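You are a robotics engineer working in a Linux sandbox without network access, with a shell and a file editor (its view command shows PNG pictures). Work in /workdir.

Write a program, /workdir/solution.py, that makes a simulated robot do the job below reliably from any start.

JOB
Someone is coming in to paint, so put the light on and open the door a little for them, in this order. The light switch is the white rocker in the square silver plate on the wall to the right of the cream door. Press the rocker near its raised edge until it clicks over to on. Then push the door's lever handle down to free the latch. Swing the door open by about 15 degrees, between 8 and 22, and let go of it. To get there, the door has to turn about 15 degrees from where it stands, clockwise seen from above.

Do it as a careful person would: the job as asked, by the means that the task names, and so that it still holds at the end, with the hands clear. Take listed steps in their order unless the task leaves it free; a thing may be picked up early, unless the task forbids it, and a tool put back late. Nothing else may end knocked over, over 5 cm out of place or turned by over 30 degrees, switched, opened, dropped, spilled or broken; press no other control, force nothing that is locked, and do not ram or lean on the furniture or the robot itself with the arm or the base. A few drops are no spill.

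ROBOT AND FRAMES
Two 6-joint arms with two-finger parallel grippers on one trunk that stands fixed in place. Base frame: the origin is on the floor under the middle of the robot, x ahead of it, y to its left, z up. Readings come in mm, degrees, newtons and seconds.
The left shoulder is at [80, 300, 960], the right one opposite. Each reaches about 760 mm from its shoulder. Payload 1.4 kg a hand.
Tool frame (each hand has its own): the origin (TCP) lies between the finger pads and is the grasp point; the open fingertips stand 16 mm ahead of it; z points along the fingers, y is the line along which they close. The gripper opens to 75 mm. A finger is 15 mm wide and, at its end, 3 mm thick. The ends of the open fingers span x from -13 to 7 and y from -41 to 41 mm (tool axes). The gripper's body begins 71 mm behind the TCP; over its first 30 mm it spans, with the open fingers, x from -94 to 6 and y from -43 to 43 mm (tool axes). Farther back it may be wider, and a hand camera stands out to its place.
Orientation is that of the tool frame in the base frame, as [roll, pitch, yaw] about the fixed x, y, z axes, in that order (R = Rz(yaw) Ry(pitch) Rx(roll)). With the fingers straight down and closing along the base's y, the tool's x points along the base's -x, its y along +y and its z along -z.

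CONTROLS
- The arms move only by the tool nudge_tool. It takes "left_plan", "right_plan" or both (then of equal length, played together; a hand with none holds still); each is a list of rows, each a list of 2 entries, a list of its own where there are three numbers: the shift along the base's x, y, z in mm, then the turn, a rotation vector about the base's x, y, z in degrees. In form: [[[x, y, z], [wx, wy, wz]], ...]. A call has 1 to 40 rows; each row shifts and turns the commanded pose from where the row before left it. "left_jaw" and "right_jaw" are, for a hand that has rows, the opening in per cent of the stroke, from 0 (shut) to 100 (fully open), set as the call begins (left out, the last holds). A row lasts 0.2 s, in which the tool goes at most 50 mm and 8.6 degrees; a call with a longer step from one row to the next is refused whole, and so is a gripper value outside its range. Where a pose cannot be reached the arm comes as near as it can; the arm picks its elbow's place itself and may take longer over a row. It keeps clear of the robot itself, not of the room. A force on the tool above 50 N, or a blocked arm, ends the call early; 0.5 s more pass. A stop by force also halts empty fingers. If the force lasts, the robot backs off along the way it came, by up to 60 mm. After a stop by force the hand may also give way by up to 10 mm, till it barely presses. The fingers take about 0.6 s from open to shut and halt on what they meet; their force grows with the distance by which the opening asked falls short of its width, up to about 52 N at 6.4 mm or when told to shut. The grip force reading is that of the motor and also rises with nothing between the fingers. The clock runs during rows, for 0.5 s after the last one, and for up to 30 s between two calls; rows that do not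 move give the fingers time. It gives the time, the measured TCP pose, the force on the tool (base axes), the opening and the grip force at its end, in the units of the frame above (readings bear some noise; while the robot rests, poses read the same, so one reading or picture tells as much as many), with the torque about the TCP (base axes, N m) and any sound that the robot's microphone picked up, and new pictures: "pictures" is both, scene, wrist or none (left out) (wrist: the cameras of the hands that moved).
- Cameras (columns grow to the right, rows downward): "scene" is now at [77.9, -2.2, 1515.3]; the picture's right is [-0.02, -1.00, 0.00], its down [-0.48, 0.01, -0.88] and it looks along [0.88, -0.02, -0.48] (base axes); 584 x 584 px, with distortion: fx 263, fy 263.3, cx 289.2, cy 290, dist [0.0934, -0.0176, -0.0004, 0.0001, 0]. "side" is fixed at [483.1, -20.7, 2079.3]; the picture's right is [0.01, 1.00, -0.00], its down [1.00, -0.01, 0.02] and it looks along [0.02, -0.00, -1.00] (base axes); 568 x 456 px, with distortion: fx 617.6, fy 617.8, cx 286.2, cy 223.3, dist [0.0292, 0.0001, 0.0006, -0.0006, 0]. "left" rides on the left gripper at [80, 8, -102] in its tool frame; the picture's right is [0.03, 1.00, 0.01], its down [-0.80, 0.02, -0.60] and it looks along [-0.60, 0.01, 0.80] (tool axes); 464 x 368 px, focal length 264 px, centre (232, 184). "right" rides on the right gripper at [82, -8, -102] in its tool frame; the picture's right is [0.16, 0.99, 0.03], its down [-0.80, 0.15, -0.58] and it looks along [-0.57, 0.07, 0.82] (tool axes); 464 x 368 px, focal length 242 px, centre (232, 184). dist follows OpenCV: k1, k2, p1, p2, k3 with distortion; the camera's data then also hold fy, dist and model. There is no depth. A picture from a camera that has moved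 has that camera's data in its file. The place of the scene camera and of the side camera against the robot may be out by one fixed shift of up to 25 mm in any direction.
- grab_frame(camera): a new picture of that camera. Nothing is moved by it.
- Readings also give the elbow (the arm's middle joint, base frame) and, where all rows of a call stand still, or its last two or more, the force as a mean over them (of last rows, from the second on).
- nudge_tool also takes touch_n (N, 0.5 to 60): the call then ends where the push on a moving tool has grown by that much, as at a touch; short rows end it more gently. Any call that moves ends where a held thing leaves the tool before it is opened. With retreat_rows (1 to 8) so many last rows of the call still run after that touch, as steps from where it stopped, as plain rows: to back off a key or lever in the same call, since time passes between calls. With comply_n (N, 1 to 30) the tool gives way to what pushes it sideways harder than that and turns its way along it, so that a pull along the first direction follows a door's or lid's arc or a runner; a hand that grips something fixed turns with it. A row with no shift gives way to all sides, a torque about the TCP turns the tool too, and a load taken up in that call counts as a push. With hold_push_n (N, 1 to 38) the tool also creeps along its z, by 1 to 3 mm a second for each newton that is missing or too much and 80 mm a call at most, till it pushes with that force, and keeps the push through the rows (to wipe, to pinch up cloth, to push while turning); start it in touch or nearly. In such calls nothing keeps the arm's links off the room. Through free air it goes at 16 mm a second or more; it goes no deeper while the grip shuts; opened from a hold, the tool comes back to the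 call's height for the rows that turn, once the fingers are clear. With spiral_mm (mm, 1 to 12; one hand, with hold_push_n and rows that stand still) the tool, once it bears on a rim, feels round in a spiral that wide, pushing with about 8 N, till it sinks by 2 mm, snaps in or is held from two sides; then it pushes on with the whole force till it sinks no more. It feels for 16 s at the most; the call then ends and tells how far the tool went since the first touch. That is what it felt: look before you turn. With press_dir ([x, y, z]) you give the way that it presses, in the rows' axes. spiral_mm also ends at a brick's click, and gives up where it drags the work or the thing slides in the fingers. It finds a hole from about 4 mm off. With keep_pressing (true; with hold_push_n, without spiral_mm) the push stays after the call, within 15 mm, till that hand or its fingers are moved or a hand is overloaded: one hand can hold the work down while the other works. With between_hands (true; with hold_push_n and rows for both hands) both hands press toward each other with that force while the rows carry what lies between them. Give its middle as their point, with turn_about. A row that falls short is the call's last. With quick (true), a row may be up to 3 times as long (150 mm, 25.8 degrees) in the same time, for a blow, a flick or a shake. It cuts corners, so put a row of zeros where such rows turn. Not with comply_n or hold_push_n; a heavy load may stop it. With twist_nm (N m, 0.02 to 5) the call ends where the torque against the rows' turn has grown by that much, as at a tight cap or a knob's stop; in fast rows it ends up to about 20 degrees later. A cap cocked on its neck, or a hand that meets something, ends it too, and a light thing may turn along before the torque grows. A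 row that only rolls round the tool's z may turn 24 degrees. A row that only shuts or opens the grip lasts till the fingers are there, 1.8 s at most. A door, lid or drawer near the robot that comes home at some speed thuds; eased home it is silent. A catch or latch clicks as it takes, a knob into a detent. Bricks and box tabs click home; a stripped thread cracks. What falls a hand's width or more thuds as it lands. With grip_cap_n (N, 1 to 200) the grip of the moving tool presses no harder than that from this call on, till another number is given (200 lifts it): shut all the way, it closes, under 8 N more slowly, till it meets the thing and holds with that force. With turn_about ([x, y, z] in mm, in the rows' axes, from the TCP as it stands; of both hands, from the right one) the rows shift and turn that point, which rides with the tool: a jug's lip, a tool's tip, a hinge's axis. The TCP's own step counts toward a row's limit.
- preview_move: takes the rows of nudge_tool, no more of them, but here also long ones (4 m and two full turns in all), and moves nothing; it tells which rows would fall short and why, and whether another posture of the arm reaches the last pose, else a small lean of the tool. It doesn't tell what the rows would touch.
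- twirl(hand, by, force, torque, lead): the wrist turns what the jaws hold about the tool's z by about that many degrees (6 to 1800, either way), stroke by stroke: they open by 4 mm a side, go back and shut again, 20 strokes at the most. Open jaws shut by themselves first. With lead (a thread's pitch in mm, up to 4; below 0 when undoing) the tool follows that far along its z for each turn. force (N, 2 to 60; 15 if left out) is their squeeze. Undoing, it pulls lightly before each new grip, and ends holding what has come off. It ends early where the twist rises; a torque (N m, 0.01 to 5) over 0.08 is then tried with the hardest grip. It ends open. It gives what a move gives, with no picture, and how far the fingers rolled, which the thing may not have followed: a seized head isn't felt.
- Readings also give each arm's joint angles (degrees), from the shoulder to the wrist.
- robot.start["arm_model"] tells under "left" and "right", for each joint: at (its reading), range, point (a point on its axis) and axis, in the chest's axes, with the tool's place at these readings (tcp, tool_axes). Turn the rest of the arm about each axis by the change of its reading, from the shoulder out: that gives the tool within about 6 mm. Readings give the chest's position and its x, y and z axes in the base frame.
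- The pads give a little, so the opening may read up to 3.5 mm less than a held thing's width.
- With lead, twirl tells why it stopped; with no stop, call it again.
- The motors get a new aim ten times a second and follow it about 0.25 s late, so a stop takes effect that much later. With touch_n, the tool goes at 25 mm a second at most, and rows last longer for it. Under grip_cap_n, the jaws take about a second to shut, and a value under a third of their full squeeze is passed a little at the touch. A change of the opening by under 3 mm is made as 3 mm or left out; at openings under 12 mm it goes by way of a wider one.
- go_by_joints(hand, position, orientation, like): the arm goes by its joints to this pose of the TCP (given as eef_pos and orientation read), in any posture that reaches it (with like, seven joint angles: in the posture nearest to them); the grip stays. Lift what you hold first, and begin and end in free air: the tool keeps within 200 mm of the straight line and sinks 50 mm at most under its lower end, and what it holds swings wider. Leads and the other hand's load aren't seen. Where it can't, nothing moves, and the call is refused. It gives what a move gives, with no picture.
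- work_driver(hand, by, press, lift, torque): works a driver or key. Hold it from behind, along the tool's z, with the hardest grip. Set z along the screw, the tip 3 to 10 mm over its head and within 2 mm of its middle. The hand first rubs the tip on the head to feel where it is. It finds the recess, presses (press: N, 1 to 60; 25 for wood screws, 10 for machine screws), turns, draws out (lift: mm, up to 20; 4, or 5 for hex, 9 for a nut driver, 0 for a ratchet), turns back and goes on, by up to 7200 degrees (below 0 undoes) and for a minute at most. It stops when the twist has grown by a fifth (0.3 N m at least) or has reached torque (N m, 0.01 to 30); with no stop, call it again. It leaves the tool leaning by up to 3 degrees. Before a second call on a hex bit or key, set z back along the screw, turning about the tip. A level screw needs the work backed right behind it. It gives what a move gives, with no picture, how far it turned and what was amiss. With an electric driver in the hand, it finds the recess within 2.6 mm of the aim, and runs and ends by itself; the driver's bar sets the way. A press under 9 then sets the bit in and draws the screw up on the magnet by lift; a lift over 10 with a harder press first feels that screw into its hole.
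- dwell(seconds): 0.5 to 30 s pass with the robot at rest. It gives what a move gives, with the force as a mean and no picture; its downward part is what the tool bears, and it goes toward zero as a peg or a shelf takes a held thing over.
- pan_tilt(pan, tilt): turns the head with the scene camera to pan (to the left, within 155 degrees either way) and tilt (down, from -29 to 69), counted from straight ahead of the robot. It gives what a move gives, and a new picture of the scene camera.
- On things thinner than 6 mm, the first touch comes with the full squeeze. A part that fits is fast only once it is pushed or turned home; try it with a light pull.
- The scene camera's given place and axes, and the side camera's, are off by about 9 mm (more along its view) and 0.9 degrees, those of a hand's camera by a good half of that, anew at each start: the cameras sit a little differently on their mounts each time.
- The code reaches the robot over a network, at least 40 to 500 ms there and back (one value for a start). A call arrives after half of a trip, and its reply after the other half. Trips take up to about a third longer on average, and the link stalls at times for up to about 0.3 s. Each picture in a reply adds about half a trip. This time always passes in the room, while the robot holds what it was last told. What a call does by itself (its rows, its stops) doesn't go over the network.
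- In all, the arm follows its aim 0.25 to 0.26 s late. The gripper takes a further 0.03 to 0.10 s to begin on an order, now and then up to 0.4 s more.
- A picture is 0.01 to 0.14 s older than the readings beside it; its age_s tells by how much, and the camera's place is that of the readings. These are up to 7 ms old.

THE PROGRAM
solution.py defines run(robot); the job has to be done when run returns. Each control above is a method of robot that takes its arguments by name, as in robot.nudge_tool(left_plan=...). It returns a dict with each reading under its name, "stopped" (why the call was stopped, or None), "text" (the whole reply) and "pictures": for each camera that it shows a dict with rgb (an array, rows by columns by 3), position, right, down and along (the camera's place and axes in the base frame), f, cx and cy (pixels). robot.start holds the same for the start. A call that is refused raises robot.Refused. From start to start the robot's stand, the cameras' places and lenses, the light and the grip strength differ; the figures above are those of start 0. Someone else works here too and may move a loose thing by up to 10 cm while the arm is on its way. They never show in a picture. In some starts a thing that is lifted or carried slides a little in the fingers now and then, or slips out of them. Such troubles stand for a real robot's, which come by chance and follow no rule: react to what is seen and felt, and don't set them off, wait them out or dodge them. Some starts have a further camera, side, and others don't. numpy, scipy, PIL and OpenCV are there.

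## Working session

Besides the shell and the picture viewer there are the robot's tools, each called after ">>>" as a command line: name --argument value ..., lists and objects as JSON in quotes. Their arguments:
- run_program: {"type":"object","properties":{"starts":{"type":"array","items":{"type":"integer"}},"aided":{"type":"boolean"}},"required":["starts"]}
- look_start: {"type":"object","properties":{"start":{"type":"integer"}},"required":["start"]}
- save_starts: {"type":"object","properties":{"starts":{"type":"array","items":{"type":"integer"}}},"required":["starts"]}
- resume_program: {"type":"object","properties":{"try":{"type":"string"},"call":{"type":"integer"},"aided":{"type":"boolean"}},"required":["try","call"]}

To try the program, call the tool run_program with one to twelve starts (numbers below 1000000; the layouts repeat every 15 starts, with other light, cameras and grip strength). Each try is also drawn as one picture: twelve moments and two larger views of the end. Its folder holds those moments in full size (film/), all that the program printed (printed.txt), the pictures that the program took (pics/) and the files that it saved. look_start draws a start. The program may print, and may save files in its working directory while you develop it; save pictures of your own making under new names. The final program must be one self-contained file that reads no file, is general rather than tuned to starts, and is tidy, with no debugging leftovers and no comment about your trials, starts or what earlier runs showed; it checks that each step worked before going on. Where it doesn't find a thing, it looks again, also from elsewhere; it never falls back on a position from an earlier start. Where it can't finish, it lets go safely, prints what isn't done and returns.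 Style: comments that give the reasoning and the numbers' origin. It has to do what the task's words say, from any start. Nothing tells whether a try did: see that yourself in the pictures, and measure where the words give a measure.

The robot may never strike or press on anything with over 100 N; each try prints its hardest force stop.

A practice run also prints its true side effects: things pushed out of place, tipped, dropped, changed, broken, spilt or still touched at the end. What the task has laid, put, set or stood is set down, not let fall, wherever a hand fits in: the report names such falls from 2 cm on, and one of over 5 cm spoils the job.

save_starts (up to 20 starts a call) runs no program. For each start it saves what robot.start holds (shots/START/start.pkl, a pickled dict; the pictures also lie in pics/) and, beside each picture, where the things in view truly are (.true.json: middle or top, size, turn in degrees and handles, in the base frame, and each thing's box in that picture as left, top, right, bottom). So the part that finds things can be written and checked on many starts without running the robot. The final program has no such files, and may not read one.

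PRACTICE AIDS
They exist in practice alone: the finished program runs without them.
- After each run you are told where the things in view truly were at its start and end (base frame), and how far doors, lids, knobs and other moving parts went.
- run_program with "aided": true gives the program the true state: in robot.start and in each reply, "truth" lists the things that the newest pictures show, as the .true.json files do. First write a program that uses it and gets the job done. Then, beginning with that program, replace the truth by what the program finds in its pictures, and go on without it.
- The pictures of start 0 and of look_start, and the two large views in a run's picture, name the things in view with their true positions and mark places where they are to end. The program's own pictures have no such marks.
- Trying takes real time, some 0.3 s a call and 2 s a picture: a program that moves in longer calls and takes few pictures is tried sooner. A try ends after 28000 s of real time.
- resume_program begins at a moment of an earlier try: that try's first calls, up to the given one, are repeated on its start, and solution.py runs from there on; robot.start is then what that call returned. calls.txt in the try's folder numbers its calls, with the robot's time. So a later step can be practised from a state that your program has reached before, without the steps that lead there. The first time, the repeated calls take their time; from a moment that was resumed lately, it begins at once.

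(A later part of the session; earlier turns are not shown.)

```bash
cd /workdir && sed -e "s/open_door\///; s/'stops so far': //" runs/005_start5/printed.txt | head -105 | cut -c1-170
```

```text
   HEAD (0, 35) 101.2
   SPOT light switch 0.93 [ 777.6 -135.7 1164.2] moved [ 77.6  14.3 -35.8] rot [-0.2  0.5 -0.5] tilt 12.2
   HEAD (0, 35) 100.0
3 put_light_on/look_closer/travel 8.2 [ 592.2 -157.9 1070.6] F [-2.9 -1.3  0.5] w 75.1 [-7.0, -0.0, 0.0]  
4 put_light_on/look_closer/look 9.1 [ 592.2 -157.9 1070.6] F [-3.4 -1.9  0.7] w 75.1 [-7.0, -0.0, 0.0]  
   SPOT light switch 0.93 [ 733.8 -172.3 1206.6] moved [-43.8 -36.7  42.4] rot [ 2.8 -1.8 -0.7] tilt 6.3
5 put_light_on/look_closer/travel 11.8 [ 637.3 -178.5 1144.6] F [-1.1  1.  -2.5] w 75.1 [-7.0, -0.0, 0.0]  
6 put_light_on/look_closer/look 12.7 [ 637.3 -178.5 1144.7] F [-1.1  0.3 -2.5] w 75.1 [-7.0, -0.0, 0.0]  
   SPOT light switch 0.94 [ 734.9 -171.8 1205.9] moved [ 1.1  0.5 -0.7] rot [ 3.  -1.8  0.1] tilt 6.7
7 put_light_on/look_closer/travel 15.4 [ 677.8 -173.1 1175.7] F [-9.6 -1.7 -3.3] w 75.1 [-7.0, -0.0, 0.0]  
8 put_light_on/look_closer/look 16.2 [ 677.7 -173.2 1176. ] F [-5.8 -0.5 -1.8] w 75.1 [-7.0, -0.0, 0.0]  
   SPOT light switch 0.91 [ 736.1 -171.1 1203.5] moved [ 1.2  0.7 -2.3] rot [ 3.  -2.1  0. ] tilt 7.0
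9 put_light_on/press/set_jaw 19.7 [ 677.6 -173.  1175.9] F [-4.4 -1.  -0.9] w 0.0 [-7.0, -0.0, 0.0]  
10 put_light_on/press/creep 21.1 [ 686.5 -172.3 1182. ] F [-7.6 -1.3 -2. ] w 0.0 [-7.0, -0.0, 0.0]  
11 put_light_on/press/creep 22.5 [ 694.7 -175.1 1181.4] F [-5.8 -0.7 -1.5] w 0.0 [-7.0, -0.0, 0.0]  
12 put_light_on/press/creep 23.8 [ 698.5 -174.3 1180.4] F [-7.5 -0.9 -2. ] w 0.0 [-7.0, -0.0, 0.0]  
13 put_light_on/press/creep 25.0 [ 701.4 -173.9 1182.1] F [-7.3 -1.  -2.1] w 0.0 [-7.0, -0.0, 0.0]  
14 put_light_on/press/creep 26.2 [ 705.2 -174.5 1181.9] F [-8.8 -1.4 -2.6] w 0.0 [-7.0, -0.0, 0.0]  
15 put_light_on/press/creep 27.4 [ 708.3 -173.7 1183. ] F [-8.1 -1.2 -1.6] w 0.0 [-5.9, -0.0, 0.0]  
16 put_light_on/press/creep 28.6 [ 710.8 -173.2 1182.2] F [-8.7 -1.7 -2.2] w 0.0 [7.0, -0.0, 0.0]  {'heard': 'click'}
17 put_light_on/travel 30.1 [ 676.9 -177.7 1159.9] F [8.9 0.8 2. ] w 0.0 [7.0, -0.0, 0.0]  
18 put_light_on/set_jaw 32.1 [ 676.3 -177.9 1156.9] F [ 3.   0.3 -0.8] w 74.8 [7.0, -0.0, 0.0]  
19 put_light_on/look_closer/travel 33.3 [ 644.9 -181.2 1144.1] F [ 4.7 -0.1  0.2] w 74.8 [7.0, -0.0, 0.0]  
20 put_light_on/look_closer/look 34.1 [ 645.  -181.2 1144.1] F [4.7 0.9 0.4] w 74.8 [7.0, -0.0, 0.0]  
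   SPOT light switch 0.84 [ 737.4 -169.  1209.9] moved [1.3 2.1 6.4] rot [ 3.1  0.2 -1.7] tilt -15.9
21 put_light_on/travel 40.2 [ 398.8 -298.7  886.3] F [-6.9  0.  -1. ] w 74.8 [7.0, -0.0, 0.0]  
   HEAD (0, 35) 133.4
23 find_lever/travel 45.3 [ 397.3  400.1 1015.5] F [ 3.2 -1.1  1.1] w 75.1 [7.0, -0.0, 0.0]  
   HEAD (0, 35) 132.5
   SPOT door lever 0.5 [ 656.   362.3 1007. ] moved [-23.2  24.5  -8. ] rot [ 0.1 -0.9 -1.1] tilt 0.0
25 take/set_jaw 49.8 [ 397.4  400.1 1015.5] F [ 2.5 -0.5  1.3] w 75.1 [7.0, -0.0, 0.0]  
26 take/look_closer/travel 51.4 [ 512.   380.4 1072.4] F [-3.8  0.4 -1.3] w 75.1 [7.0, -0.0, 0.0]  
27 take/look_closer/look 52.3 [ 512.   380.4 1072.4] F [-4.   0.7 -1.9] w 75.1 [7.0, -0.0, 0.0]  
   SPOT door lever 0.46 [ 649.5  330.2 1010.9] moved [ -2.4 -28.9   4.1] rot [-0.7 -0.1  2.1] tilt 0.0
28 take/look_closer/travel 55.2 [ 559.3  341.7 1047.3] F [-4.1  1.5  0.1] w 75.1 [7.0, -0.0, 0.0]  
29 take/look_closer/look 56.1 [ 559.3  341.7 1047.3] F [-4.6  0.9 -1.1] w 75.1 [7.0, -0.0, 0.0]  
   SPOT door lever 0.52 [ 663.8  325.9 1003.5] moved [14.4 -4.2 -6. ] rot [-1.1  0.1  0.1] tilt 0.0
30 take/look_closer/travel 59.1 [ 602.4  336.1 1030.3] F [-5.3  0.5 -0.1] w 75.1 [7.0, -0.0, 0.0]  
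31 take/look_closer/look 59.9 [ 602.4  336.1 1030.3] F [-4.8  1.  -0.5] w 75.1 [7.0, -0.0, 0.0]  
   SPOT door lever 0.51 [ 664.1  327.2 1004.2] moved [-0.4  0.8  3.3] rot [-2.1  0.1 -0.5] tilt 0.0
32 take/set_jaw 63.6 [ 602.7  336.  1030.3] F [-4.8  0.7 -0.3] w 55.9 [7.0, -0.0, 0.0]  
33 take/creep 65.4 [ 623.5  325.1 1025.4] F [-6.3  1.1 -1.1] w 55.9 [7.0, -0.0, 0.0]  
34 take/creep 67.2 [ 637.9  324.5 1015.2] F [-5.8  1.1 -0.4] w 55.9 [7.0, -0.0, 0.0]  
35 take/creep 68.9 [ 651.6  324.9 1009.3] F [-6.3  0.7 -0.2] w 55.9 [7.0, -0.0, 0.0]  
36 take/creep 70.5 [ 668.4  325.9 1004.6] F [-6.9  0.1 -0.4] w 55.9 [7.0, -0.0, 0.0]  
37 take/set_jaw 72.5 [ 668.6  325.5 1005. ] F [-4.  -0.6  0.5] w 15.7 [7.0, -0.0, 0.0]  
   FEEL down 0.0 door 0.0 trim [-0.6  0.3 -1.2]
38 unlatch/bear/go 74.6 [ 668.4  324.8 1003.7] F [ 0.7 -0.7  4.2] w 15.1 [7.0, -0.0, 0.0]  
   FEEL down 1.1 door 0.0 trim [-0.6  0.3 -1.2]
39 unlatch/bear/go 76.6 [ 667.9  323.3 1002.4] F [-1. -0.  6.] w 15.1 [7.0, -0.0, 0.0]  
   FEEL down 1.4 door 0.1 trim [-0.6  0.3 -1.2]
40 unlatch/bear/go 78.6 [ 667.6  322.4 1000.9] F [-0.8  0.8  8.8] w 15.1 [7.0, 0.0, 0.0]  
   FEEL down 1.4 door 0.1 trim [-0.6  0.3 -1.2]
41 unlatch/bear/go 80.7 [667.1 321.6 997.8] F [-1.2  1.1 11.4] w 15.1 [7.0, 0.5, -0.0]  
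   FEEL down 2.0 door 0.1 trim [-0.6  0.3 -1.2]
42 unlatch/bear/go 82.7 [666.9 321.3 994.3] F [-1.4  1.3 14.6] w 15.1 [7.0, 2.1, -0.0]  
   FEEL down 3.5 door 0.2 trim [-0.6  0.3 -1.2]
43 unlatch/bear/go 84.7 [665.4 320.3 987.4] F [-4.6  2.2 17.9] w 15.1 [7.0, 4.9, -0.0]  
   FEEL down 6.0 door 0.3 trim [-0.6  0.3 -1.2]
44 unlatch/bear/go 86.7 [664.5 319.3 975.3] F [-1.8  3.  20.1] w 15.1 [7.0, 8.7, -0.0]  
   FEEL down 9.2 door 0.4 trim [-0.6  0.3 -1.2]
45 unlatch/bear/go 89.3 [668.5 320.1 988.9] F [-5.5  4.7 23.3] w 15.4 [7.0, 11.0, -0.0] stopped in row 7 (left hand): the arm was blocked (hand on something outside); the
46 let_go 90.3 [668.2 321.1 989.8] F [-8.7  0.1  0.3] w 15.1 [7.0, 10.9, -0.0]  {1}
47 let_go/set_jaw 92.3 [667.4 319.  982.5] F [-3.   0.4  1.4] w 56.4 [7.0, -0.0, 0.0]  {'heard': 'thud', 1}
48 let_go/creep 94.2 [657.6 317.  987.1] F [9.1 0.  0.4] w 56.4 [7.0, -0.0, 0.1]  {1}
49 let_go 96.2 [ 576.2  315.8 1005.3] F [4.1 0.4 0.6] w 56.2 [7.0, -0.0, 0.1]  {1}
   HEAD (25, 45) 132.1
   DOORSEEN None expected 0.38134305001231233
   HEAD (40, 50) 128.0
   DOORSEEN None expected 0.38134305001231233
   HEAD (10, 55) 120.3
   DOORSEEN None expected 0.38134305001231233
53 take/set_jaw 103.3 [ 576.3  316.4 1005. ] F [ 0.2  0.1 -0. ] w 75.1 [7.0, -0.0, 0.1]  {1}
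54 take/look_closer/travel 104.7 [ 508.3  374.8 1052.5] F [3.3 0.5 0.2] w 75.1 [7.0, -0.0, 0.1]  {1}
55 take/look_closer/look 105.5 [ 508.3  374.8 1052.5] F [ 3.3 -0.4  0.8] w 75.1 [7.0, -0.0, 0.1]  {1}
   SPOT door lever 0.46 [692.2 317.  989.4] moved [ 38.5 -46.6 -16.1] rot [-2.7  1.4 -2.5] tilt 0.0
56 take/look_closer/travel 109.3 [ 596.3  323.9 1002.8] F [-4.2  1.  -0.2] w 75.1 [7.0, -0.0, 0.1]  {1}
57 take/look_closer/look 110.1 [ 596.2  323.9 1002.8] F [-4.6  1.  -0.5] w 75.1 [7.0, -0.0, 0.1]  {1}
   SPOT door lever 0.44 [ 673.4  326.2 1000.9] moved [-21.    7.6  14.2] rot [-2.9  1.  -1.7] tilt 0.0
58 take/look_closer/travel 113.3 [ 605.7  327.7 1004.6] F [-1.3 -0.3  1.1] w 75.1 [7.0, -0.0, 0.1]  {1}
59 take/look_closer/look 114.1 [ 605.7  327.8 1004.5] F [-4.2 -0.3 -0.3] w 75.1 [7.0, -0.0, 0.1]  {1}
   SPOT door lever 0.45 [ 671.8  328.9 1001.6] moved [-3.6  1.2  3.8] rot [-2.8  0.7 -1.5] tilt 0.0
60 take/set_jaw 118.3 [ 605.7  327.8 1004.6] F [-4.4 -0.3 -0.4] w 55.9 [7.0, -0.0, 0.1]  {1}
61 take/creep 120.2 [624.7 323.8 997.8] F [-6.5  1.1 -0.7] w 55.9 [7.0, -0.0, 0.1]  {1}
62 take/creep 122.0 [ 648.9  324.6 1005.6] F [-6.7  0.2 -1.2] w 55.9 [7.0, -0.0, -0.0]  {1}
63 take/creep 123.6 [ 664.5  327.7 1003. ] F [-6.8 -0.3 -1.1] w 55.9 [7.0, -0.0, -0.0]  {1}
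64 take/creep 125.2 [679.  329.4 995.9] F [-7.   0.1 -0.8] w 55.9 [7.0, -0.0, -0.0]  {1}
65 take/set_jaw 127.3 [680.  328.9 997.4] F [-5.2 -0.3 -0.1] w 13.5 [7.0, -0.0, 0.0]  {1}
   FEEL down 0.0 door 0.4 trim [ 9.   4.1 16.3]
66 unlatch/bear/go 129.3 [679.6 329.3 994. ] F [-11.7   0.3   1.7] w 13.2 [7.0, -0.0, -0.0]  {1}
   FEEL down 0.1 door 0.4 trim [ 9.   4.1 16.3]
67 unlatch/bear/go 131.3 [677.4 329.1 990.5] F [-10.3   0.7   6.8] w 13.0 [7.0, 0.0, -0.0]  {1}
   FEEL down -0.5 door 0.6 trim [ 9.   4.1 16.3]
68 unlatch/bear/go 133.2 [674.4 328.9 986.5] F [-9.2  0.6 10.8] w 12.7 [7.0, 1.0, -0.0]  {1}
   FEEL down -0.4 door 0.9 trim [ 9.   4.1 16.3]
69 unlatch/bear/go 134.8 [671.1 327.8 974.1] F [-0.7 -0.8 14.3] w 12.4 [7.0, 8.4, -0.0]  {1}
   FEEL down 1.9 door 1.2 trim [ 9.   4.1 16.3]
70 unlatch/bear/go 135.8 [668.1 327.5 969.9] F [-4.1 -0.4 14.4] w 12.4 [7.0, 11.5, -0.0]  {'left hand out of reach, approached as far as the arm can': "row 2 (row 2: the 
   FEEL down 2.6 door 1.4 trim [ 9.   4.1 16.3]
71 unlatch/bear/go 137.7 [667.  323.8 963.1] F [-2.6  0.  15.2] w 12.4 [7.0, 14.8, 0.1]  {1}
   FEEL down 4.5 door 1.6 trim [ 9.   4.1 16.3]
72 unlatch/bear/go 139.5 [667.4 320.8 957.1] F [-4.2  2.3 17.7] w 12.2 [7.0, 16.9, 0.0]  {1}
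   FEEL down 6.5 door 1.5 trim [ 9.   4.1 16.3]
73 unlatch/bear/go 141.3 [667.3 317.4 952.1] F [-4.2  3.3 20.9] w 12.2 [7.0, 19.8, 0.0]  {1}
   FEEL down 9.6 door 1.5 trim [ 9.   4.1 16.3]
```

View /workdir/runs/005_start1/film.png

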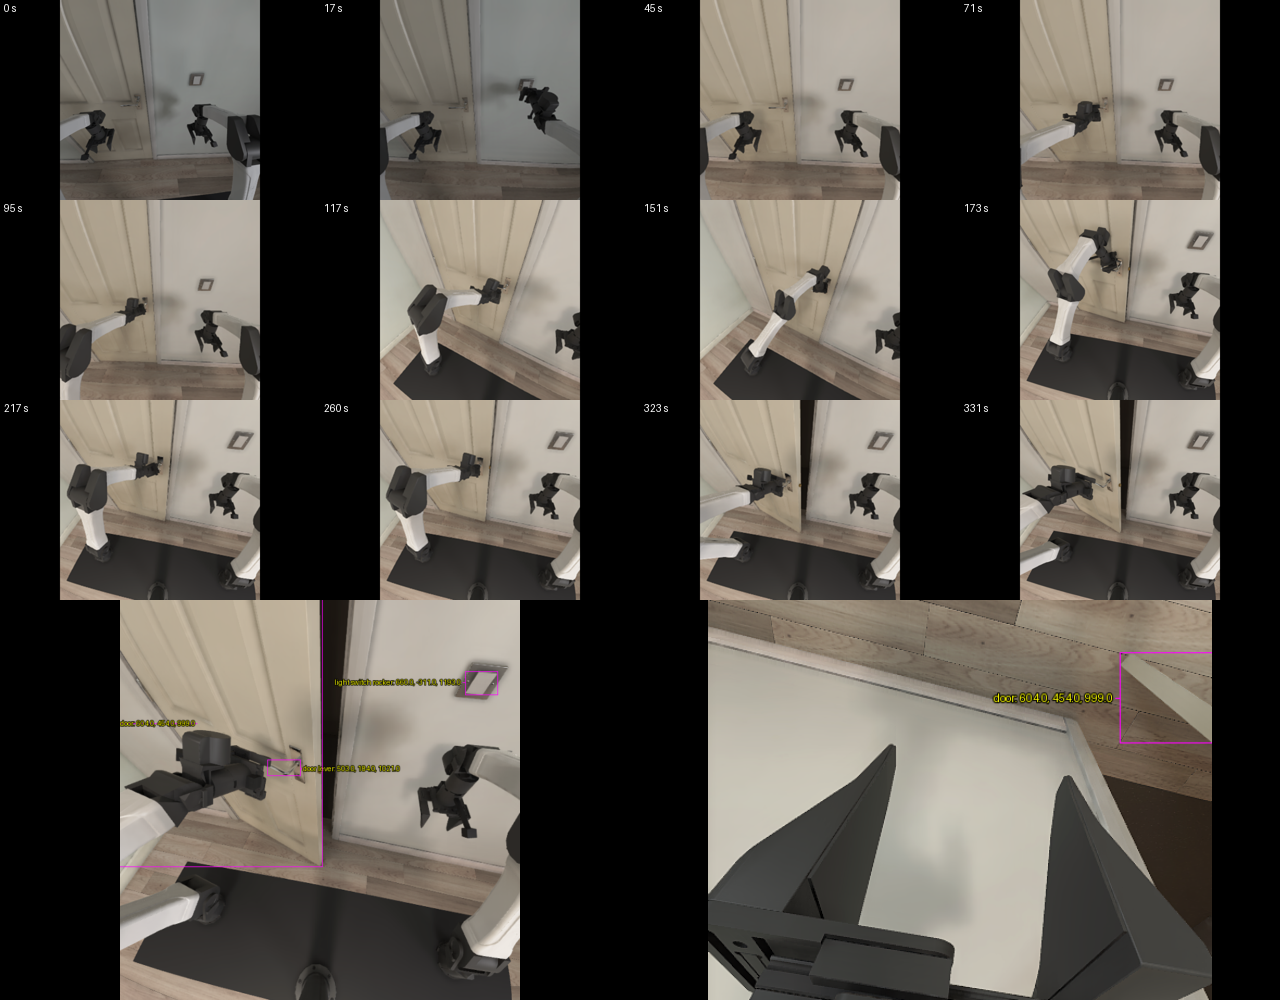

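```bash
cd /workdir && for s in 1 6; do echo == $s; sed -e "s/open_door\///; s/'stops so far': //" runs/005_start$s/printed.txt | awk '/find_lever/{p=1} p' | grep -v "look_closer\|HEAD" | awk '/FEEL/{printf " <%s %s>",$3,$5; next}{printf "\n%s",$0}' | head -62 | cut -c1-420; done; grep -h "stopped in\|out of reach" runs/005_start5/printed.txt
```

```text
== 1

24 find_lever/travel 50.6 [ 397.   399.9 1016.4] F [ 0.8 -0.7  1.1] w 74.9 [7.0, -0.0, 0.0]  
   SPOT door lever 0.48 [ 648.7  210.5 1025.7] moved [ 44.1   8.9 -42.1] rot [-4.6 -0.7  0.5] tilt 0.0
26 take/set_jaw 55.4 [ 397.   399.8 1016.3] F [ 1.6 -1.   1.1] w 74.9 [7.0, -0.0, 0.0]  
   SPOT door lever 0.52 [ 649.9  188.3 1012.3] moved [ -0.1 -22.8 -25.9] rot [ 3.8 -0.1 -0.5] tilt 0.0
   SPOT door lever 0.52 [ 653.3  185.3 1015.1] moved [ 1.3 -3.9 -2.4] rot [ 3.6 -0.1 -1.5] tilt 0.0
   SPOT door lever 0.47 [ 650.5  189.2 1017.8] moved [-4.8  3.  -1.6] rot [ 2.9  0.3 -1.4] tilt 0.0
33 take/set_jaw 70.8 [ 592.   204.2 1041.5] F [-4.6  2.2 -0.7] w 56.0 [7.0, -0.0, 0.0]  
34 take/creep 72.8 [ 607.6  192.4 1035.9] F [-4.8  2.5 -0.8] w 56.0 [7.0, -0.0, 0.0]  
35 take/creep 74.7 [ 624.4  188.8 1030.5] F [-5.7  2.  -0.7] w 56.0 [7.0, -0.0, 0.0]  
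36 take/creep 76.5 [ 638.2  189.  1022.8] F [-6.8  1.2 -0.3] w 56.0 [7.0, -0.0, 0.0]  
37 take/creep 78.3 [ 652.8  188.  1016.2] F [-6.7  1.7 -0.7] w 56.0 [7.0, -0.0, 0.0]  
38 take/set_jaw 80.2 [ 654.5  187.3 1018.1] F [-2.9  0.6  0.6] w 15.0 [7.0, 0.1, 0.0]   <0.0 0.0>
39 unlatch/bear/go 82.1 [ 654.1  186.6 1017. ] F [-2.8  1.   1.9] w 15.0 [7.0, 0.0, 0.0]   <-0.1 0.0>
40 unlatch/bear/go 84.3 [ 653.4  185.8 1015.4] F [-1.6  0.7  4.8] w 15.0 [7.0, 0.3, 0.0]   <0.1 0.1>
41 unlatch/bear/go 86.4 [ 652.6  184.5 1012.1] F [-1.1  0.6  8. ] w 15.0 [7.0, 1.8, 0.0]   <1.3 0.1>
42 unlatch/bear/go 88.6 [ 651.8  183.1 1006.2] F [-3.   2.6 10.6] w 15.0 [7.0, 4.5, -0.0]   <3.4 0.2>
43 unlatch/bear/go 90.7 [651.2 182.  999.5] F [-1.4  2.2 14.2] w 15.0 [7.0, 8.7, -0.0]   <6.8 0.2>
44 unlatch/bear/go 93.0 [649.8 180.5 990.5] F [-1.3  3.2 16.8] w 15.0 [7.0, 14.0, -0.0]   <10.9 0.3>
45 unlatch/bear/go 95.1 [648.4 176.8 977.6] F [-3.2  5.4 18.8] w 15.0 [7.0, 21.1, -0.0]   <16.3 0.4>
46 unlatch/bear/go 97.3 [647.5 170.9 962.3] F [-3.1  7.7 20.4] w 15.0 [7.0, 29.3, -0.0]   <22.5 0.4>
47 unlatch/bear/go 99.9 [652.9 168.8 969.6] F [-1.5 10.8 22.7] w 15.0 [7.0, 36.9, -0.0] stopped in row 7 (left hand): the arm was blocked (hand on something outside); the commanded pose is now the measured one {1, 'stopped in row 7 (left hand)': 'the arm was blocked (hand on something outside); the commanded pose is now the measured one'}
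48 let_go 101.1 [652.8 170.2 971.3] F [-5.9  2.1  0.1] w 15.0 [7.0, 35.8, 0.0]  {1}
49 let_go/set_jaw 103.0 [656.5 168.7 977.4] F [-4.1  1.9  1.3] w 56.7 [7.0, 12.8, 0.1]  {1}
50 let_go/creep 105.0 [651.  168.5 991.4] F [ 9.9 -1.4  2.2] w 56.7 [7.0, 6.4, 0.1]  {1}
51 let_go 107.1 [ 567.8  178.9 1005.2] F [ 3.8 -0.5  1.9] w 56.3 [7.0, -0.0, 0.1]  {'heard': 'thud', 1}
   DOORSEEN 0.38151789063621555 expected 0.44812307593363543
53 take/set_jaw 110.7 [ 567.   178.8 1003.9] F [ 1.9 -0.1 -0.4] w 74.9 [7.0, -0.0, 0.1]  {1}
   SPOT door lever 0.54 [ 674.6  178.5 1000.3] moved [ 22.3 -36.5 -36.8] rot [ 2.8  0.1 -4.9] tilt 0.0
   SPOT door lever 0.48 [ 648.7  187.5 1018.3] moved [-27.2   8.4  15.5] rot [ 1.9 -0.3 -0.9] tilt 0.0
   SPOT door lever 0.54 [ 649.9  188.2 1018.2] moved [-0.5 -0.1 -2.9] rot [ 2.2 -0.3 -1.2] tilt 0.0
60 take/set_jaw 127.1 [ 584.9  197.8 1026. ] F [-4.   1.8 -1.5] w 56.0 [7.0, -0.0, 0.1]  {1}
61 take/creep 129.0 [ 600.3  187.2 1012.4] F [-5.6  3.  -0.5] w 56.0 [7.0, -0.0, 0.1]  {1}
62 take/creep 131.1 [ 624.5  185.  1022.8] F [-7.2  2.  -1.7] w 56.0 [7.0, -0.0, 0.1]  {1}
63 take/creep 132.9 [ 641.6  186.9 1019.3] F [-8.   2.4 -2. ] w 56.0 [7.0, -0.0, 0.1]  {1}
64 take/creep 134.6 [ 656.3  186.5 1014.6] F [-7.2  1.7 -1. ] w 56.0 [7.0, -0.0, 0.1]  {1}
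65 take/set_jaw 136.8 [ 656.9  186.5 1014. ] F [-2.1  0.2  0.2] w 14.3 [7.0, 1.0, 0.1]  {1} <0.0 0.4>
66 unlatch/bear/go 138.9 [ 658.2  185.7 1012.4] F [-8.   2.5  1.1] w 14.3 [7.0, 0.4, -0.0]  {1} <-0.9 0.3>
67 unlatch/bear/go 140.8 [ 657.2  185.4 1009.8] F [-6.8  2.2  4.7] w 14.0 [7.0, 0.6, -0.0]  {1} <-1.2 0.3>
68 unlatch/bear/go 142.8 [ 656.1  184.9 1005.5] F [-6.5  2.   8.1] w 14.0 [7.0, 2.2, -0.0]  {1} <-0.4 0.4>
69 unlatch/bear/go 144.7 [653.8 183.7 995.4] F [-6.   1.6 10.3] w 13.6 [7.0, 7.9, -0.0]  {1} <2.1 0.6>
70 unlatch/bear/go 146.7 [649.9 179.3 977.3] F [-1.4  0.4 13.6] w 13.6 [7.0, 19.8, 0.1]  {1} <5.9 0.9>
71 unlatch/bear/go 147.7 [649.4 179.5 976.4] F [-2.3  0.1 13.3] w 13.6 [7.0, 21.1, 0.1]  {'left hand out of reach, approached as far as the arm can': "row 1 (row 1: the arm can't take that pose from this posture; short by 5.0 mm and 2.0 degrees)", 1} <6.5 1.0>
72 unlatch/bear/go 149.5 [648.9 176.  970.7] F [-3.1  1.2 14.8] w 13.6 [7.0, 24.4, 0.1]  {1} <8.5 1.0>
73 unlatch/bear/go 151.4 [642.7 174.  963.2] F [-4.2  3.9 18.5] w 13.6 [7.0, 28.0, 0.6]  {1} <10.4 1.5>
74 unlatch/bear/go 153.3 [642.5 172.5 959.8] F [-4.8  6.3 20.7] w 13.6 [7.0, 30.1, 0.4]  {1} <12.6 1.5>
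75 unlatch/bear/go 155.3 [637.2 166.3 949.6] F [-3.4  6.6 21.8] w 13.3 [7.0, 33.8, 1.0]  {1} <16.3 1.9>
76 unlatch/bear/go 157.2 [643.1 163.8 946.1] F [-4.6 11.7 24. ] w 13.3 [7.0, 36.6, 0.2]  {1} <19.1 1.3>
77 unlatch/bear/go 159.1 [642.1 156.4 941.4] F [-4.6 12.5 25. ] w 13.3 [7.0, 40.0, 0.3]  {1} <22.5 1.3>
78 unlatch/bear/go 161.4 [642.9 164.7 961.9] F [-2.  13.3 26. ] w 13.3 [7.0, 35.7, 1.0] stopped in row 5 (left hand): the arm was blocked (hand on something outside); the commanded pose is now the measured one {2, 'stopped in row 5 (left hand)': 'the arm was blocked (hand on something outside); the commanded pose is now the measured one'}
79 let_go 163.0 [646.3 170.9 965.9] F [-3.6  0.7  0.9] w 13.3 [7.0, 31.6, 0.5]  {'left hand out of reach, approached as far as the arm can': "row 4 (row 4: the arm can't take that pose from this posture; short by 5.0 mm and 0.0 degrees)", 2}
80 let_go/set_jaw 164.9 [642.2 165.1 967.3] F [-1.2  0.3  1.2] w 56.7 [7.0, -0.0, 0.5]  {'heard': 'thud', 2}
81 let_go/creep 166.2 [641.9 165.7 968. ] F [-2.   0.7 -0.3] w 57.0 [7.0, -0.0, 0.5]  {'left hand out of reach, approached as far as the arm can': "row 3 (row 3: the arm can't take that pose from this posture; short by 5.0 mm and 1.0 degrees)", 2}
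82 let_go 168.4 [ 595.   190.5 1018.3] F [ 2.3 -1.9 -0.3] w 56.7 [7.0, -0.0, 5.7]  {2}
   DOORSEEN None expected 1.3469542746184715
   DOORSEEN None expected 1.3469542746184715
   DOORSEEN None expected 1.3469542746184715
86 take/set_jaw 175.0 [ 594.3  188.4 1018.7] F [ 3.3 -1.2  0.1] w 74.5 [7.0, -0.0, 2.6]  {2}
   SPOT door lever 0.56 [ 587.6  200.6 1017.5] moved [-54.1 -15.8 -18.6] rot [ 2.7 -1.1 -5. ] tilt 0.0
   SPOT door lever 0.44 [ 579.4  200.5 1024.8] moved [-9.9 -0.8  3.8] rot [ 2.1  0.7 -1.2] tilt 0.0
   SPOT door lever 0.39 [ 592.9  194.8 1019.9] moved [ 5.7 -9.3 -9.5] rot [ 3.3 -0.5 -5.3] tilt 0.0
93 take/set_jaw 190.9 [ 513.5  207.2 1015. ] F [-1.7  1.4  0.1] w 56.7 [7.0, -0.0, 5.3]  {2}
== 6

25 find_lever/travel 51.8 [ 394.   398.2 1018.4] F [ 2.6 -1.3  1.3] w 75.1 [7.0, -0.0, 0.0]  {'1, the hardest at 50 N'}
   SPOT door lever 0.47 [ 596.3  199.6 1030.9] moved [  7.7  12.3 -13.9] rot [-0.2 -1.5  1.6] tilt 0.0
27 take/set_jaw 56.7 [ 394.   398.2 1018.4] F [ 2.2 -0.7  1. ] w 75.1 [7.0, -0.0, 0.0]  {'1, the hardest at 50 N'}
   SPOT door lever 0.56 [629.4 219.3 997.6] moved [ 29.   17.7 -42.9] rot [ 4.6  1.8 -1.2] tilt 0.0
   SPOT door lever 0.47 [ 621.   213.9 1007. ] moved [-5.6 -3.1  2.1] rot [3.6 2.7 2.2] tilt 0.0
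   SPOT door lever 0.51 [ 607.2  217.3 1015.7] moved [-9.   7.1  0.6] rot [4.6 2.  3.6] tilt 0.0
34 take/set_jaw 72.4 [ 561.6  229.8 1031.5] F [-2.7  1.4 -0.3] w 55.9 [7.0, -0.0, 0.0]  {'1, the hardest at 50 N'}
35 take/creep 74.0 [ 566.7  218.7 1032.9] F [-5.2  2.8 -1.2] w 55.9 [7.0, -0.0, 0.0]  {'1, the hardest at 50 N'}
36 take/creep 75.9 [ 581.4  215.6 1024.8] F [-5.2  0.8 -0.7] w 55.9 [7.0, -0.0, 0.0]  {'1, the hardest at 50 N'}
37 take/creep 77.7 [ 596.8  216.4 1019.5] F [-5.6  1.2 -0.4] w 55.9 [7.0, -0.0, 0.0]  {'1, the hardest at 50 N'}
38 take/creep 79.4 [ 610.7  216.2 1013.6] F [-5.5  1.1 -0.4] w 55.9 [7.0, -0.0, 0.0]  {'1, the hardest at 50 N'}
39 take/set_jaw 81.8 [ 613.8  216.6 1017.2] F [-4.2  0.5  0. ] w 15.9 [7.0, -0.0, 0.0]  {'1, the hardest at 50 N'} <0.0 0.0>
40 unlatch/bear/go 83.8 [ 613.2  216.1 1016.7] F [-2.9  1.1  2.2] w 15.9 [7.0, -0.0, 0.0]  {'1, the hardest at 50 N'} <0.2 0.1>
41 unlatch/bear/go 85.8 [ 613.   215.3 1015.5] F [-0.5  0.7  5.2] w 15.9 [7.0, 0.0, 0.0]  {'1, the hardest at 50 N'} <0.3 0.1>
42 unlatch/bear/go 87.8 [ 612.6  215.1 1013.1] F [-1.2  0.5  7.4] w 15.9 [7.0, 1.1, 0.0]  {'1, the hardest at 50 N'} <1.3 0.1>
43 unlatch/bear/go 89.9 [ 611.6  213.5 1007.2] F [-3.2  1.9  9.8] w 15.9 [7.0, 4.0, -0.0]  {'1, the hardest at 50 N'} <3.4 0.2>
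44 unlatch/bear/go 92.1 [ 610.7  212.4 1001.1] F [-2.5  2.  12.8] w 15.9 [7.0, 8.0, -0.0]  {'1, the hardest at 50 N'} <6.5 0.2>
45 unlatch/bear/go 94.4 [609.9 211.1 992.9] F [-3.1  3.1 15.9] w 15.9 [7.0, 13.7, -0.0]  {'1, the hardest at 50 N'} <10.7 0.3>
46 unlatch/bear/go 96.6 [608.4 208.4 977.7] F [-3.1  4.9 17. ] w 15.9 [7.0, 20.4, -0.0]  {'1, the hardest at 50 N'} <15.5 0.4>
47 unlatch/bear/go 98.8 [606.9 203.6 965.6] F [-3.2  6.7 20.1] w 15.9 [7.0, 28.3, -0.0]  {'1, the hardest at 50 N'} <21.5 0.5>
48 unlatch/bear/go 101.5 [611.7 201.2 971.4] F [-2.9  9.2 22.8] w 15.9 [7.0, 34.3, 0.0] stopped in row 7 (left hand): the arm was blocked (hand on something outside); the commanded pose is now the measured one {'2, the hardest at 50 N', 'stopped in row 7 (left hand)': 'the arm was blocked (hand on something outside); the commanded pose is now the measured one'}
49 let_go 102.7 [611.8 204.2 973.2] F [-4.4  1.2  0. ] w 15.7 [7.0, 33.2, 0.0]  {'2, the hardest at 50 N'}
50 let_go/set_jaw 104.7 [615.2 202.1 978.7] F [-2.6  1.2  1. ] w 55.9 [7.0, 14.1, 0.0]  {'2, the hardest at 50 N'}
51 let_go/creep 106.6 [610.2 202.6 998.8] F [ 9.3 -1.3  2.1] w 55.9 [7.0, 2.7, 0.1]  {'2, the hardest at 50 N'}
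52 let_go 108.8 [ 523.5  203.1 1008.1] F [ 4.  -2.   1.8] w 55.6 [7.0, -0.0, 0.1]  {'heard': 'thud', '2, the hardest at 50 N'}
   DOORSEEN 0.273677111841787 expected 0.5211555684485479
54 take/set_jaw 112.5 [ 523.1  203.6 1007.3] F [ 3.  -0.6  0.3] w 74.8 [7.0, -0.0, 0.1]  {'2, the hardest at 50 N'}
   SPOT door lever 0.57 [ 627.4  219.2 1000.1] moved [ 29.7  17.2 -40.7] rot [ 4.6  2.2 -1.4] tilt 0.0
   SPOT door lever 0.45 [ 604.3  222.6 1014.4] moved [-22.6   4.    8.4] rot [ 5.2 -1.8  0.2] tilt 0.0
   SPOT door lever 0.48 [ 601.   224.1 1016.5] moved [-0.5  3.6 -3.1] rot [ 4.  -0.3  2. ] tilt 0.0
61 take/set_jaw 129.0 [ 538.6  232.6 1023.6] F [-4.   1.3 -1.1] w 56.7 [7.0, -0.0, 0.1]  {'2, the hardest at 50 N'}
62 take/creep 131.0 [ 549.3  224.  1010.9] F [-3.5  2.3  0.1] w 56.7 [7.0, -0.0, 0.1]  {'2, the hardest at 50 N'}
63 take/creep 133.2 [ 575.2  220.5 1021.2] F [-5.5  1.2 -1.3] w 56.7 [7.0, -0.0, 0.1]  {'2, the hardest at 50 N'}
64 take/creep 134.9 [ 591.8  221.9 1017.6] F [-5.6  1.  -1.4] w 56.7 [7.0, -0.0, 0.1]  {'2, the hardest at 50 N'}
65 take/creep 136.7 [ 606.2  223.7 1011.3] F [-5.7  1.  -0.9] w 56.7 [7.0, -0.0, 0.1]  {'2, the hardest at 50 N'}
66 take/set_jaw 138.8 [ 610.2  224.1 1017.6] F [-2.   0.3  0.2] w 15.9 [7.0, -0.0, 0.1]  {'2, the hardest at 50 N'} <0.0 0.3>
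67 unlatch/bear/go 140.8 [ 611.2  224.2 1017.5] F [-7.8  2.3  0.9] w 15.9 [7.0, 0.0, -0.0]  {'2, the hardest at 50 N'} <-0.3 0.2>
68 unlatch/bear/go 142.8 [ 610.5  224.  1015.2] F [-5.   1.3  4.5] w 15.9 [7.0, 1.4, -0.0]  {'2, the hardest at 50 N'} <-0.3 0.2>
69 unlatch/bear/go 144.7 [ 609.5  224.  1010.8] F [-5.6  1.3  7.7] w 15.9 [7.0, 4.8, -0.0]  {'2, the hardest at 50 N'} <0.7 0.3>
70 unlatch/bear/go 146.7 [ 607.4  222.8 1002. ] F [-6.9  1.2  9.1] w 15.9 [7.0, 10.7, -0.0]  {'2, the hardest at 50 N'} <2.9 0.5>
71 unlatch/bear/go 148.5 [605.9 218.1 989.5] F [-6.4  2.1 12.4] w 15.9 [7.0, 19.9, -0.0]  {'2, the hardest at 50 N'} <6.7 0.6>
72 unlatch/bear/go 150.5 [603.8 210.1 973.6] F [-5.2  2.6 15. ] w 15.9 [7.0, 32.6, -0.0]  {'2, the hardest at 50 N'} <11.3 0.7>
73 unlatch/bear/go 152.5 [596.9 207.3 966.2] F [-4.7  3.7 19.9] w 15.7 [7.0, 40.0, -0.0]  {'2, the hardest at 50 N'} <12.7 1.3>
74 unlatch/bear/go 153.7 [593.5 209.5 967.4] F [-7.8  6.5 21.4] w 15.7 [7.0, 40.0, -0.0]  {'left hand out of reach, approached as far as the arm can': 'row 2 (row 2: joint 4 at its end (1 is at the shoulder); short by 6.0 mm and 3.0 degrees)', '2, the hardest at 50 N'} <12.5 1.6>
75 unlatch/bear/go 155.6 [597.5 206.  961.3] F [-1.5  3.2 23.1] w 15.7 [7.0, 40.0, 0.0]  {'2, the hardest at 50 N'} <12.8 1.3>
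76 unlatch/bear/go 157.4 [594.5 207.7 959.6] F [-8.5  7.3 25.4] w 15.7 [7.0, 40.0, -0.0]  {'2, the hardest at 50 N'} <12.4 1.5>
77 unlatch/bear/go 159.0 [594.7 207.3 958.4] F [-3.4  5.  30. ] w 15.7 [7.0, 40.0, -0.0]  {'2, the hardest at 50 N'} <12.3 1.5>
78 unlatch/bear/go 160.8 [595.1 206.3 957.1] F [-2.3  5.7 33.9] w 15.7 [7.0, 40.0, -0.0]  {'2, the hardest at 50 N'} <12.4 1.5>
79 unlatch/bear/go 162.6 [594.1 204.  955.1] F [ 4.3  3.9 32.9] w 15.7 [7.0, 40.0, 0.3]  {'2, the hardest at 50 N'} <12.2 1.5>
80 unlatch/bear/go 164.3 [581.4 202.7 952.9] F [ 6.4  3.1 34.7] w 15.9 [7.0, 40.0, 1.8]  {'2, the hardest at 50 N'} <12.9 2.6>
81 unlatch/bear/go 165.9 [572.  203.5 952.6] F [ 5.5  3.9 34.9] w 15.9 [7.0, 40.0, 2.6]  {'2, the hardest at 50 N'} <13.4 3.4>
82 unlatch/bear/go 167.4 [563.9 204.4 952.6] F [ 5.7  4.4 34.8] w 15.9 [7.0, 40.0, 3.3]  {'2, the hardest at 50 N'} <13.9 4.1>
83 unlatch/bear/go 169.0 [555.7 205.9 952.9] F [ 4.8  3.6 31.2] w 15.9 [7.0, 40.0, 4.1]  {'2, the hardest at 50 N'} <14.4 4.9>
84 unlatch/bear/go 170.6 [554.  206.1 953.3] F [ 0.5  4.4 27.3] w 15.9 [7.0, 40.0, 4.3]  {'2, the hardest at 50 N'} <14.5 5.0>
85 unlatch/bear/go 172.2 [553.9 206.3 953.7] F [ 1.6  3.7 25. ] w 15.9 [7.0, 40.0, 4.3]  {'2, the hardest at 50 N'} <14.5 5.0>
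86 unlatch/bear/go 173.7 [554.4 206.7 957.8] F [ 1.4  2.7 23. ] w 15.9 [7.0, 40.0, 4.4]  {'2, the hardest at 50 N'} <14.6 5.0>
87 unlatch/bear/go 175.5 [554.8 206.9 959.6] F [ 0.6  2.3 19.3] w 15.9 [7.0, 40.0, 4.4]  {'2, the hardest at 50 N'} <14.8 4.9>
88 unlatch/bear/go 177.2 [554.6 207.1 961.2] F [ 2.1  1.  17. ] w 15.9 [7.0, 40.0, 4.5]  {'2, the hardest at 50 N'} <14.9 5.0>
89 unlatch/bear/go 179.0 [555.  207.3 961.7] F [ 2.   0.2 14.4] w 15.9 [7.0, 40.0, 4.5]  {'2, the hardest at 50 N'} <15.0 4.9>
90 unlatch/bear/go 180.8 [555.  207.5 962.6] F [ 2.5  0.5 10.8] w 15.9 [7.0, 40.0, 4.6]  {'2, the hardest at 50 N'} <15.2 4.9>
91 unlatch/bear/go 182.5 [554.  208.2 963.5] F [ 3.4 -0.8  9.1] w 15.7 [7.0, 39.8, 4.8]  {'2, the hardest at 50 N'} <15.2 5.0>
45 open_door/unlatch/bear/go 89.3 [668.5 320.1 988.9] F [-5.5  4.7 23.3] w 15.4 [7.0, 11.0, -0.0] stopped in row 7 (left hand): the arm was blocked (hand on something outside); the commanded pose is now the measured one {'stops so far': 1, 'stopped in row 7 (left hand)': 'the arm was blocked (hand on something outside); the commanded pose is now the measured one'}
70 open_door/unlatch/bear/go 135.8 [668.1 327.5 969.9] F [-4.1 -0.4 14.4] w 12.4 [7.0, 11.5, -0.0]  {'left hand out of reach, approached as far as the arm can': "row 2 (row 2: the arm can't take that pose from this posture; short by 7.0 mm and 3.0 degrees)", 'stops so far': 1}
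76 open_door/unlatch/bear/go 147.7 [673.9 310.2 952. ] F [ 2.3 11.4 28.9] w 12.4 [7.0, 26.8, 0.0] stopped in row 8 (left hand): the arm was blocked (hand on something outside); the commanded pose is now the measured one {'stops so far': 2, 'stopped in row 8 (left hand)': 'the arm was blocked (hand on something outside); the commanded pose is now the measured one'}
79 open_door/let_go/creep 152.2 [671.3 309.8 957.3] F [1.1 0.3 1.9] w 55.9 [7.0, -0.0, -0.0]  {'left hand out of reach, approached as far as the arm can': "row 2 (row 2: the arm can't take that pose from this posture; short by 5.0 mm and 1.0 degrees)", 'stops so far': 2}
102 open_door/unlatch/bear/go 197.2 [675.5 316.4 947.2] F [-11.5   4.5  21.9] w 10.5 [7.0, 16.1, -0.0]  {'left hand out of reach, approached as far as the arm can': "row 2 (row 2: the arm can't take that pose from this posture; short by 5.0 mm and 2.0 degrees)", 'stops so far': 2}
110 open_door/unlatch/bear/go 212.3 [683.7 290.8 936.6] F [ 2.5 18.4 29. ] w 10.3 [7.0, 32.6, 0.1] stopped in row 4 (left hand): the arm was blocked (hand on something outside); the commanded pose is now the measured one {'stops so far': 3, 'stopped in row 4 (left hand)': 'the arm was blocked (hand on something outside); the commanded pose is now the measured one'}
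111 open_door/let_go 214.1 [678.5 295.7 937.3] F [-3.5  0.1  2.9] w 10.3 [7.0, 31.2, -0.0]  {'left hand out of reach, approached as far as the arm can': "row 6 (row 6: the arm can't take that pose from this posture; short by 7.0 mm and 0.0 degrees)", 'stops so far': 3}
113 open_door/let_go/creep 217.4 [673.7 294.6 957.6] F [-4.2  1.3  6.8] w 55.6 [7.0, 8.1, -0.0]  {'left hand out of reach, approached as far as the arm can': "row 2 (row 2: the arm can't take that pose from this posture; short by 5.0 mm and 1.0 degrees)", 'stops so far': 3}
```

```bash
cd /workdir && for s in 1 6; do echo == $s; sed -e "s/put_light_on\///; s/'stops so far': //" runs/005_start$s/printed.txt | awk '/find_lever/{exit} 1' | grep -v "look_closer" | cut -c1-140; done
```

```text
== 1
   HEAD (0, 35) 101.6
   SPOT light switch 0.85 [ 635.9 -279.6 1223.3] moved [ -64.1 -129.6   23.3] rot [-0.6 -2.5  1.7] tilt 2.0
   HEAD (0, 35) 100.5
   SPOT light switch 0.85 [ 657.2 -308.3 1217.7] moved [ 21.2 -28.6  -5.6] rot [ 0.8 -3.4 -1. ] tilt 6.9
   SPOT light switch 0.92 [ 656.9 -310.9 1212.3] moved [-0.2 -2.7 -5.4] rot [ 0.1 -2.5  0.2] tilt 6.4
   SPOT light switch 0.86 [ 657.9 -311.7 1208.7] moved [ 1.  -0.7 -3.6] rot [-0.2 -5.6  0.6] tilt 3.7
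9 press/set_jaw 21.7 [ 598.9 -308.  1181.2] F [-4.2  0.5 -1. ] w 0.0 [-7.0, -0.0, 0.0]  
10 press/creep 23.2 [ 610.1 -308.8 1185.1] F [-6.6  0.6 -2.2] w 0.0 [-7.0, -0.0, 0.0]  
11 press/creep 24.8 [ 616.8 -310.1 1185.2] F [-6.5  0.5 -2.2] w 0.0 [-7.0, -0.0, 0.0]  
12 press/creep 26.1 [ 621.8 -310.2 1184.4] F [-6.9  0.6 -2.1] w 0.0 [-7.0, -0.0, 0.0]  
13 press/creep 27.5 [ 624.3 -311.  1185.8] F [-6.3  0.7 -2.1] w 0.0 [-7.0, -0.0, 0.0]  
14 press/creep 28.8 [ 627.6 -310.9 1186.3] F [-5.8  0.9 -1.7] w 0.0 [-7.0, -0.0, 0.0]  
15 press/creep 30.2 [ 629.  -310.8 1186.1] F [-8.7  0.6 -1.9] w 0.0 [-6.5, -0.0, 0.0]  
16 press/creep 31.5 [ 630.2 -310.4 1186. ] F [-15.3   0.5  -3. ] w 0.0 [-5.8, -0.0, 0.0]  
17 press/creep 32.9 [ 635.2 -311.1 1185.5] F [-11.8   0.8  -2.3] w 0.0 [7.0, -0.0, 0.0]  {'heard': 'click'}
18 travel 34.6 [ 599.  -310.  1165.9] F [ 4.8 -0.4  0. ] w 0.0 [7.0, -0.0, 0.0]  
19 set_jaw 36.8 [ 598.2 -309.3 1165.5] F [ 3.9 -0.1  0.4] w 74.9 [7.0, -0.0, 0.0]  
   SPOT light switch 0.8 [ 657.5 -309.5 1212.4] moved [-0.4  2.2  3.7] rot [ 0.1 -5.3 -2.2] tilt -7.3
22 travel 45.1 [ 396.3 -301.7  886.7] F [-5.3  0.1 -0.2] w 74.9 [7.0, -0.0, 0.0]  
   HEAD (0, 35) 134.1
== 6
   HEAD (0, 35) 128.2
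   SPOT light switch 0.87 [ 638.1 -291.7 1194.8] moved [ -61.9 -141.7   -5.2] rot [ 2.  -0.3 -0.3] tilt 4.0
   HEAD (0, 35) 124.9
   SPOT light switch 0.86 [ 663.5 -276.8 1212.6] moved [25.4 14.9 17.8] rot [-0.4 -0.3  5.5] tilt 4.6
   SPOT light switch 0.89 [ 658.5 -281.2 1204.4] moved [-5.  -4.3 -8.3] rot [ 0.7 -4.   3. ] tilt 4.2
   SPOT light switch 0.9 [ 658.1 -285.3 1203.6] moved [-0.4 -4.2 -0.8] rot [ 0.7 -4.   2.7] tilt 4.3
9 press/set_jaw 21.5 [ 601.3 -279.5 1170.3] F [-3.5  0.3 -0.5] w 0.0 [-7.0, -0.0, 0.0]  
10 press/creep 23.0 [ 609.2 -283.9 1179. ] F [-5.2  0.5 -2.1] w 0.0 [-7.0, -0.0, 0.0]  
11 press/creep 24.6 [ 615.8 -284.8 1180.5] F [-5.6  0.8 -2.1] w 0.0 [-7.0, -0.0, 0.0]  
12 press/creep 26.0 [ 619.9 -285.4 1179.6] F [-6.   0.4 -1.8] w 0.0 [-7.0, -0.0, 0.0]  
13 press/creep 27.4 [ 623.  -285.5 1180.6] F [-5.5  0.3 -1.8] w 0.0 [-7.0, -0.0, 0.0]  
14 press/creep 28.7 [ 625.1 -285.3 1180.9] F [-5.9  0.4 -1.9] w 0.0 [-7.0, -0.0, 0.0]  
15 press/creep 30.2 [ 628.  -285.2 1180.9] F [-7.   0.7 -2.2] w 0.0 [-6.7, -0.0, 0.0]  
16 press/creep 31.6 [ 629.1 -285.2 1180.8] F [-13.5   0.1  -3.1] w 0.0 [-5.9, -0.0, 0.0]  
17 press/creep 32.9 [ 629.8 -285.  1180.6] F [-14.8   0.1  -3.2] w 0.0 [-3.7, -0.0, 0.0]  
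18 press/creep 34.1 [ 633.9 -287.2 1181.3] F [-0.2  0.8  0.9] w 0.0 [7.0, -0.0, 0.0] stopped in row 2 (right hand): the force on the tool pa
19 travel 35.7 [ 598.5 -285.2 1161.1] F [ 4.2 -0.4  1.2] w 0.0 [7.0, -0.0, 0.0]  {'1, the hardest at 50 N'}
20 set_jaw 37.9 [ 597.8 -285.4 1161.3] F [ 3.7 -0.1  0.7] w 74.5 [7.0, -0.0, 0.0]  {'1, the hardest at 50 N'}
   SPOT light switch 0.81 [ 665.3 -280.1 1214.6] moved [ 7.2  5.3 11. ] rot [ 0.2 -0.4  4.1] tilt -11.0
23 travel 46.2 [ 396.7 -298.6  885.9] F [-2.9  0.9 -0.7] w 74.5 [7.0, -0.0, 0.0]  {'1, the hardest at 50 N'}
   HEAD (0, 35) 165.5
```

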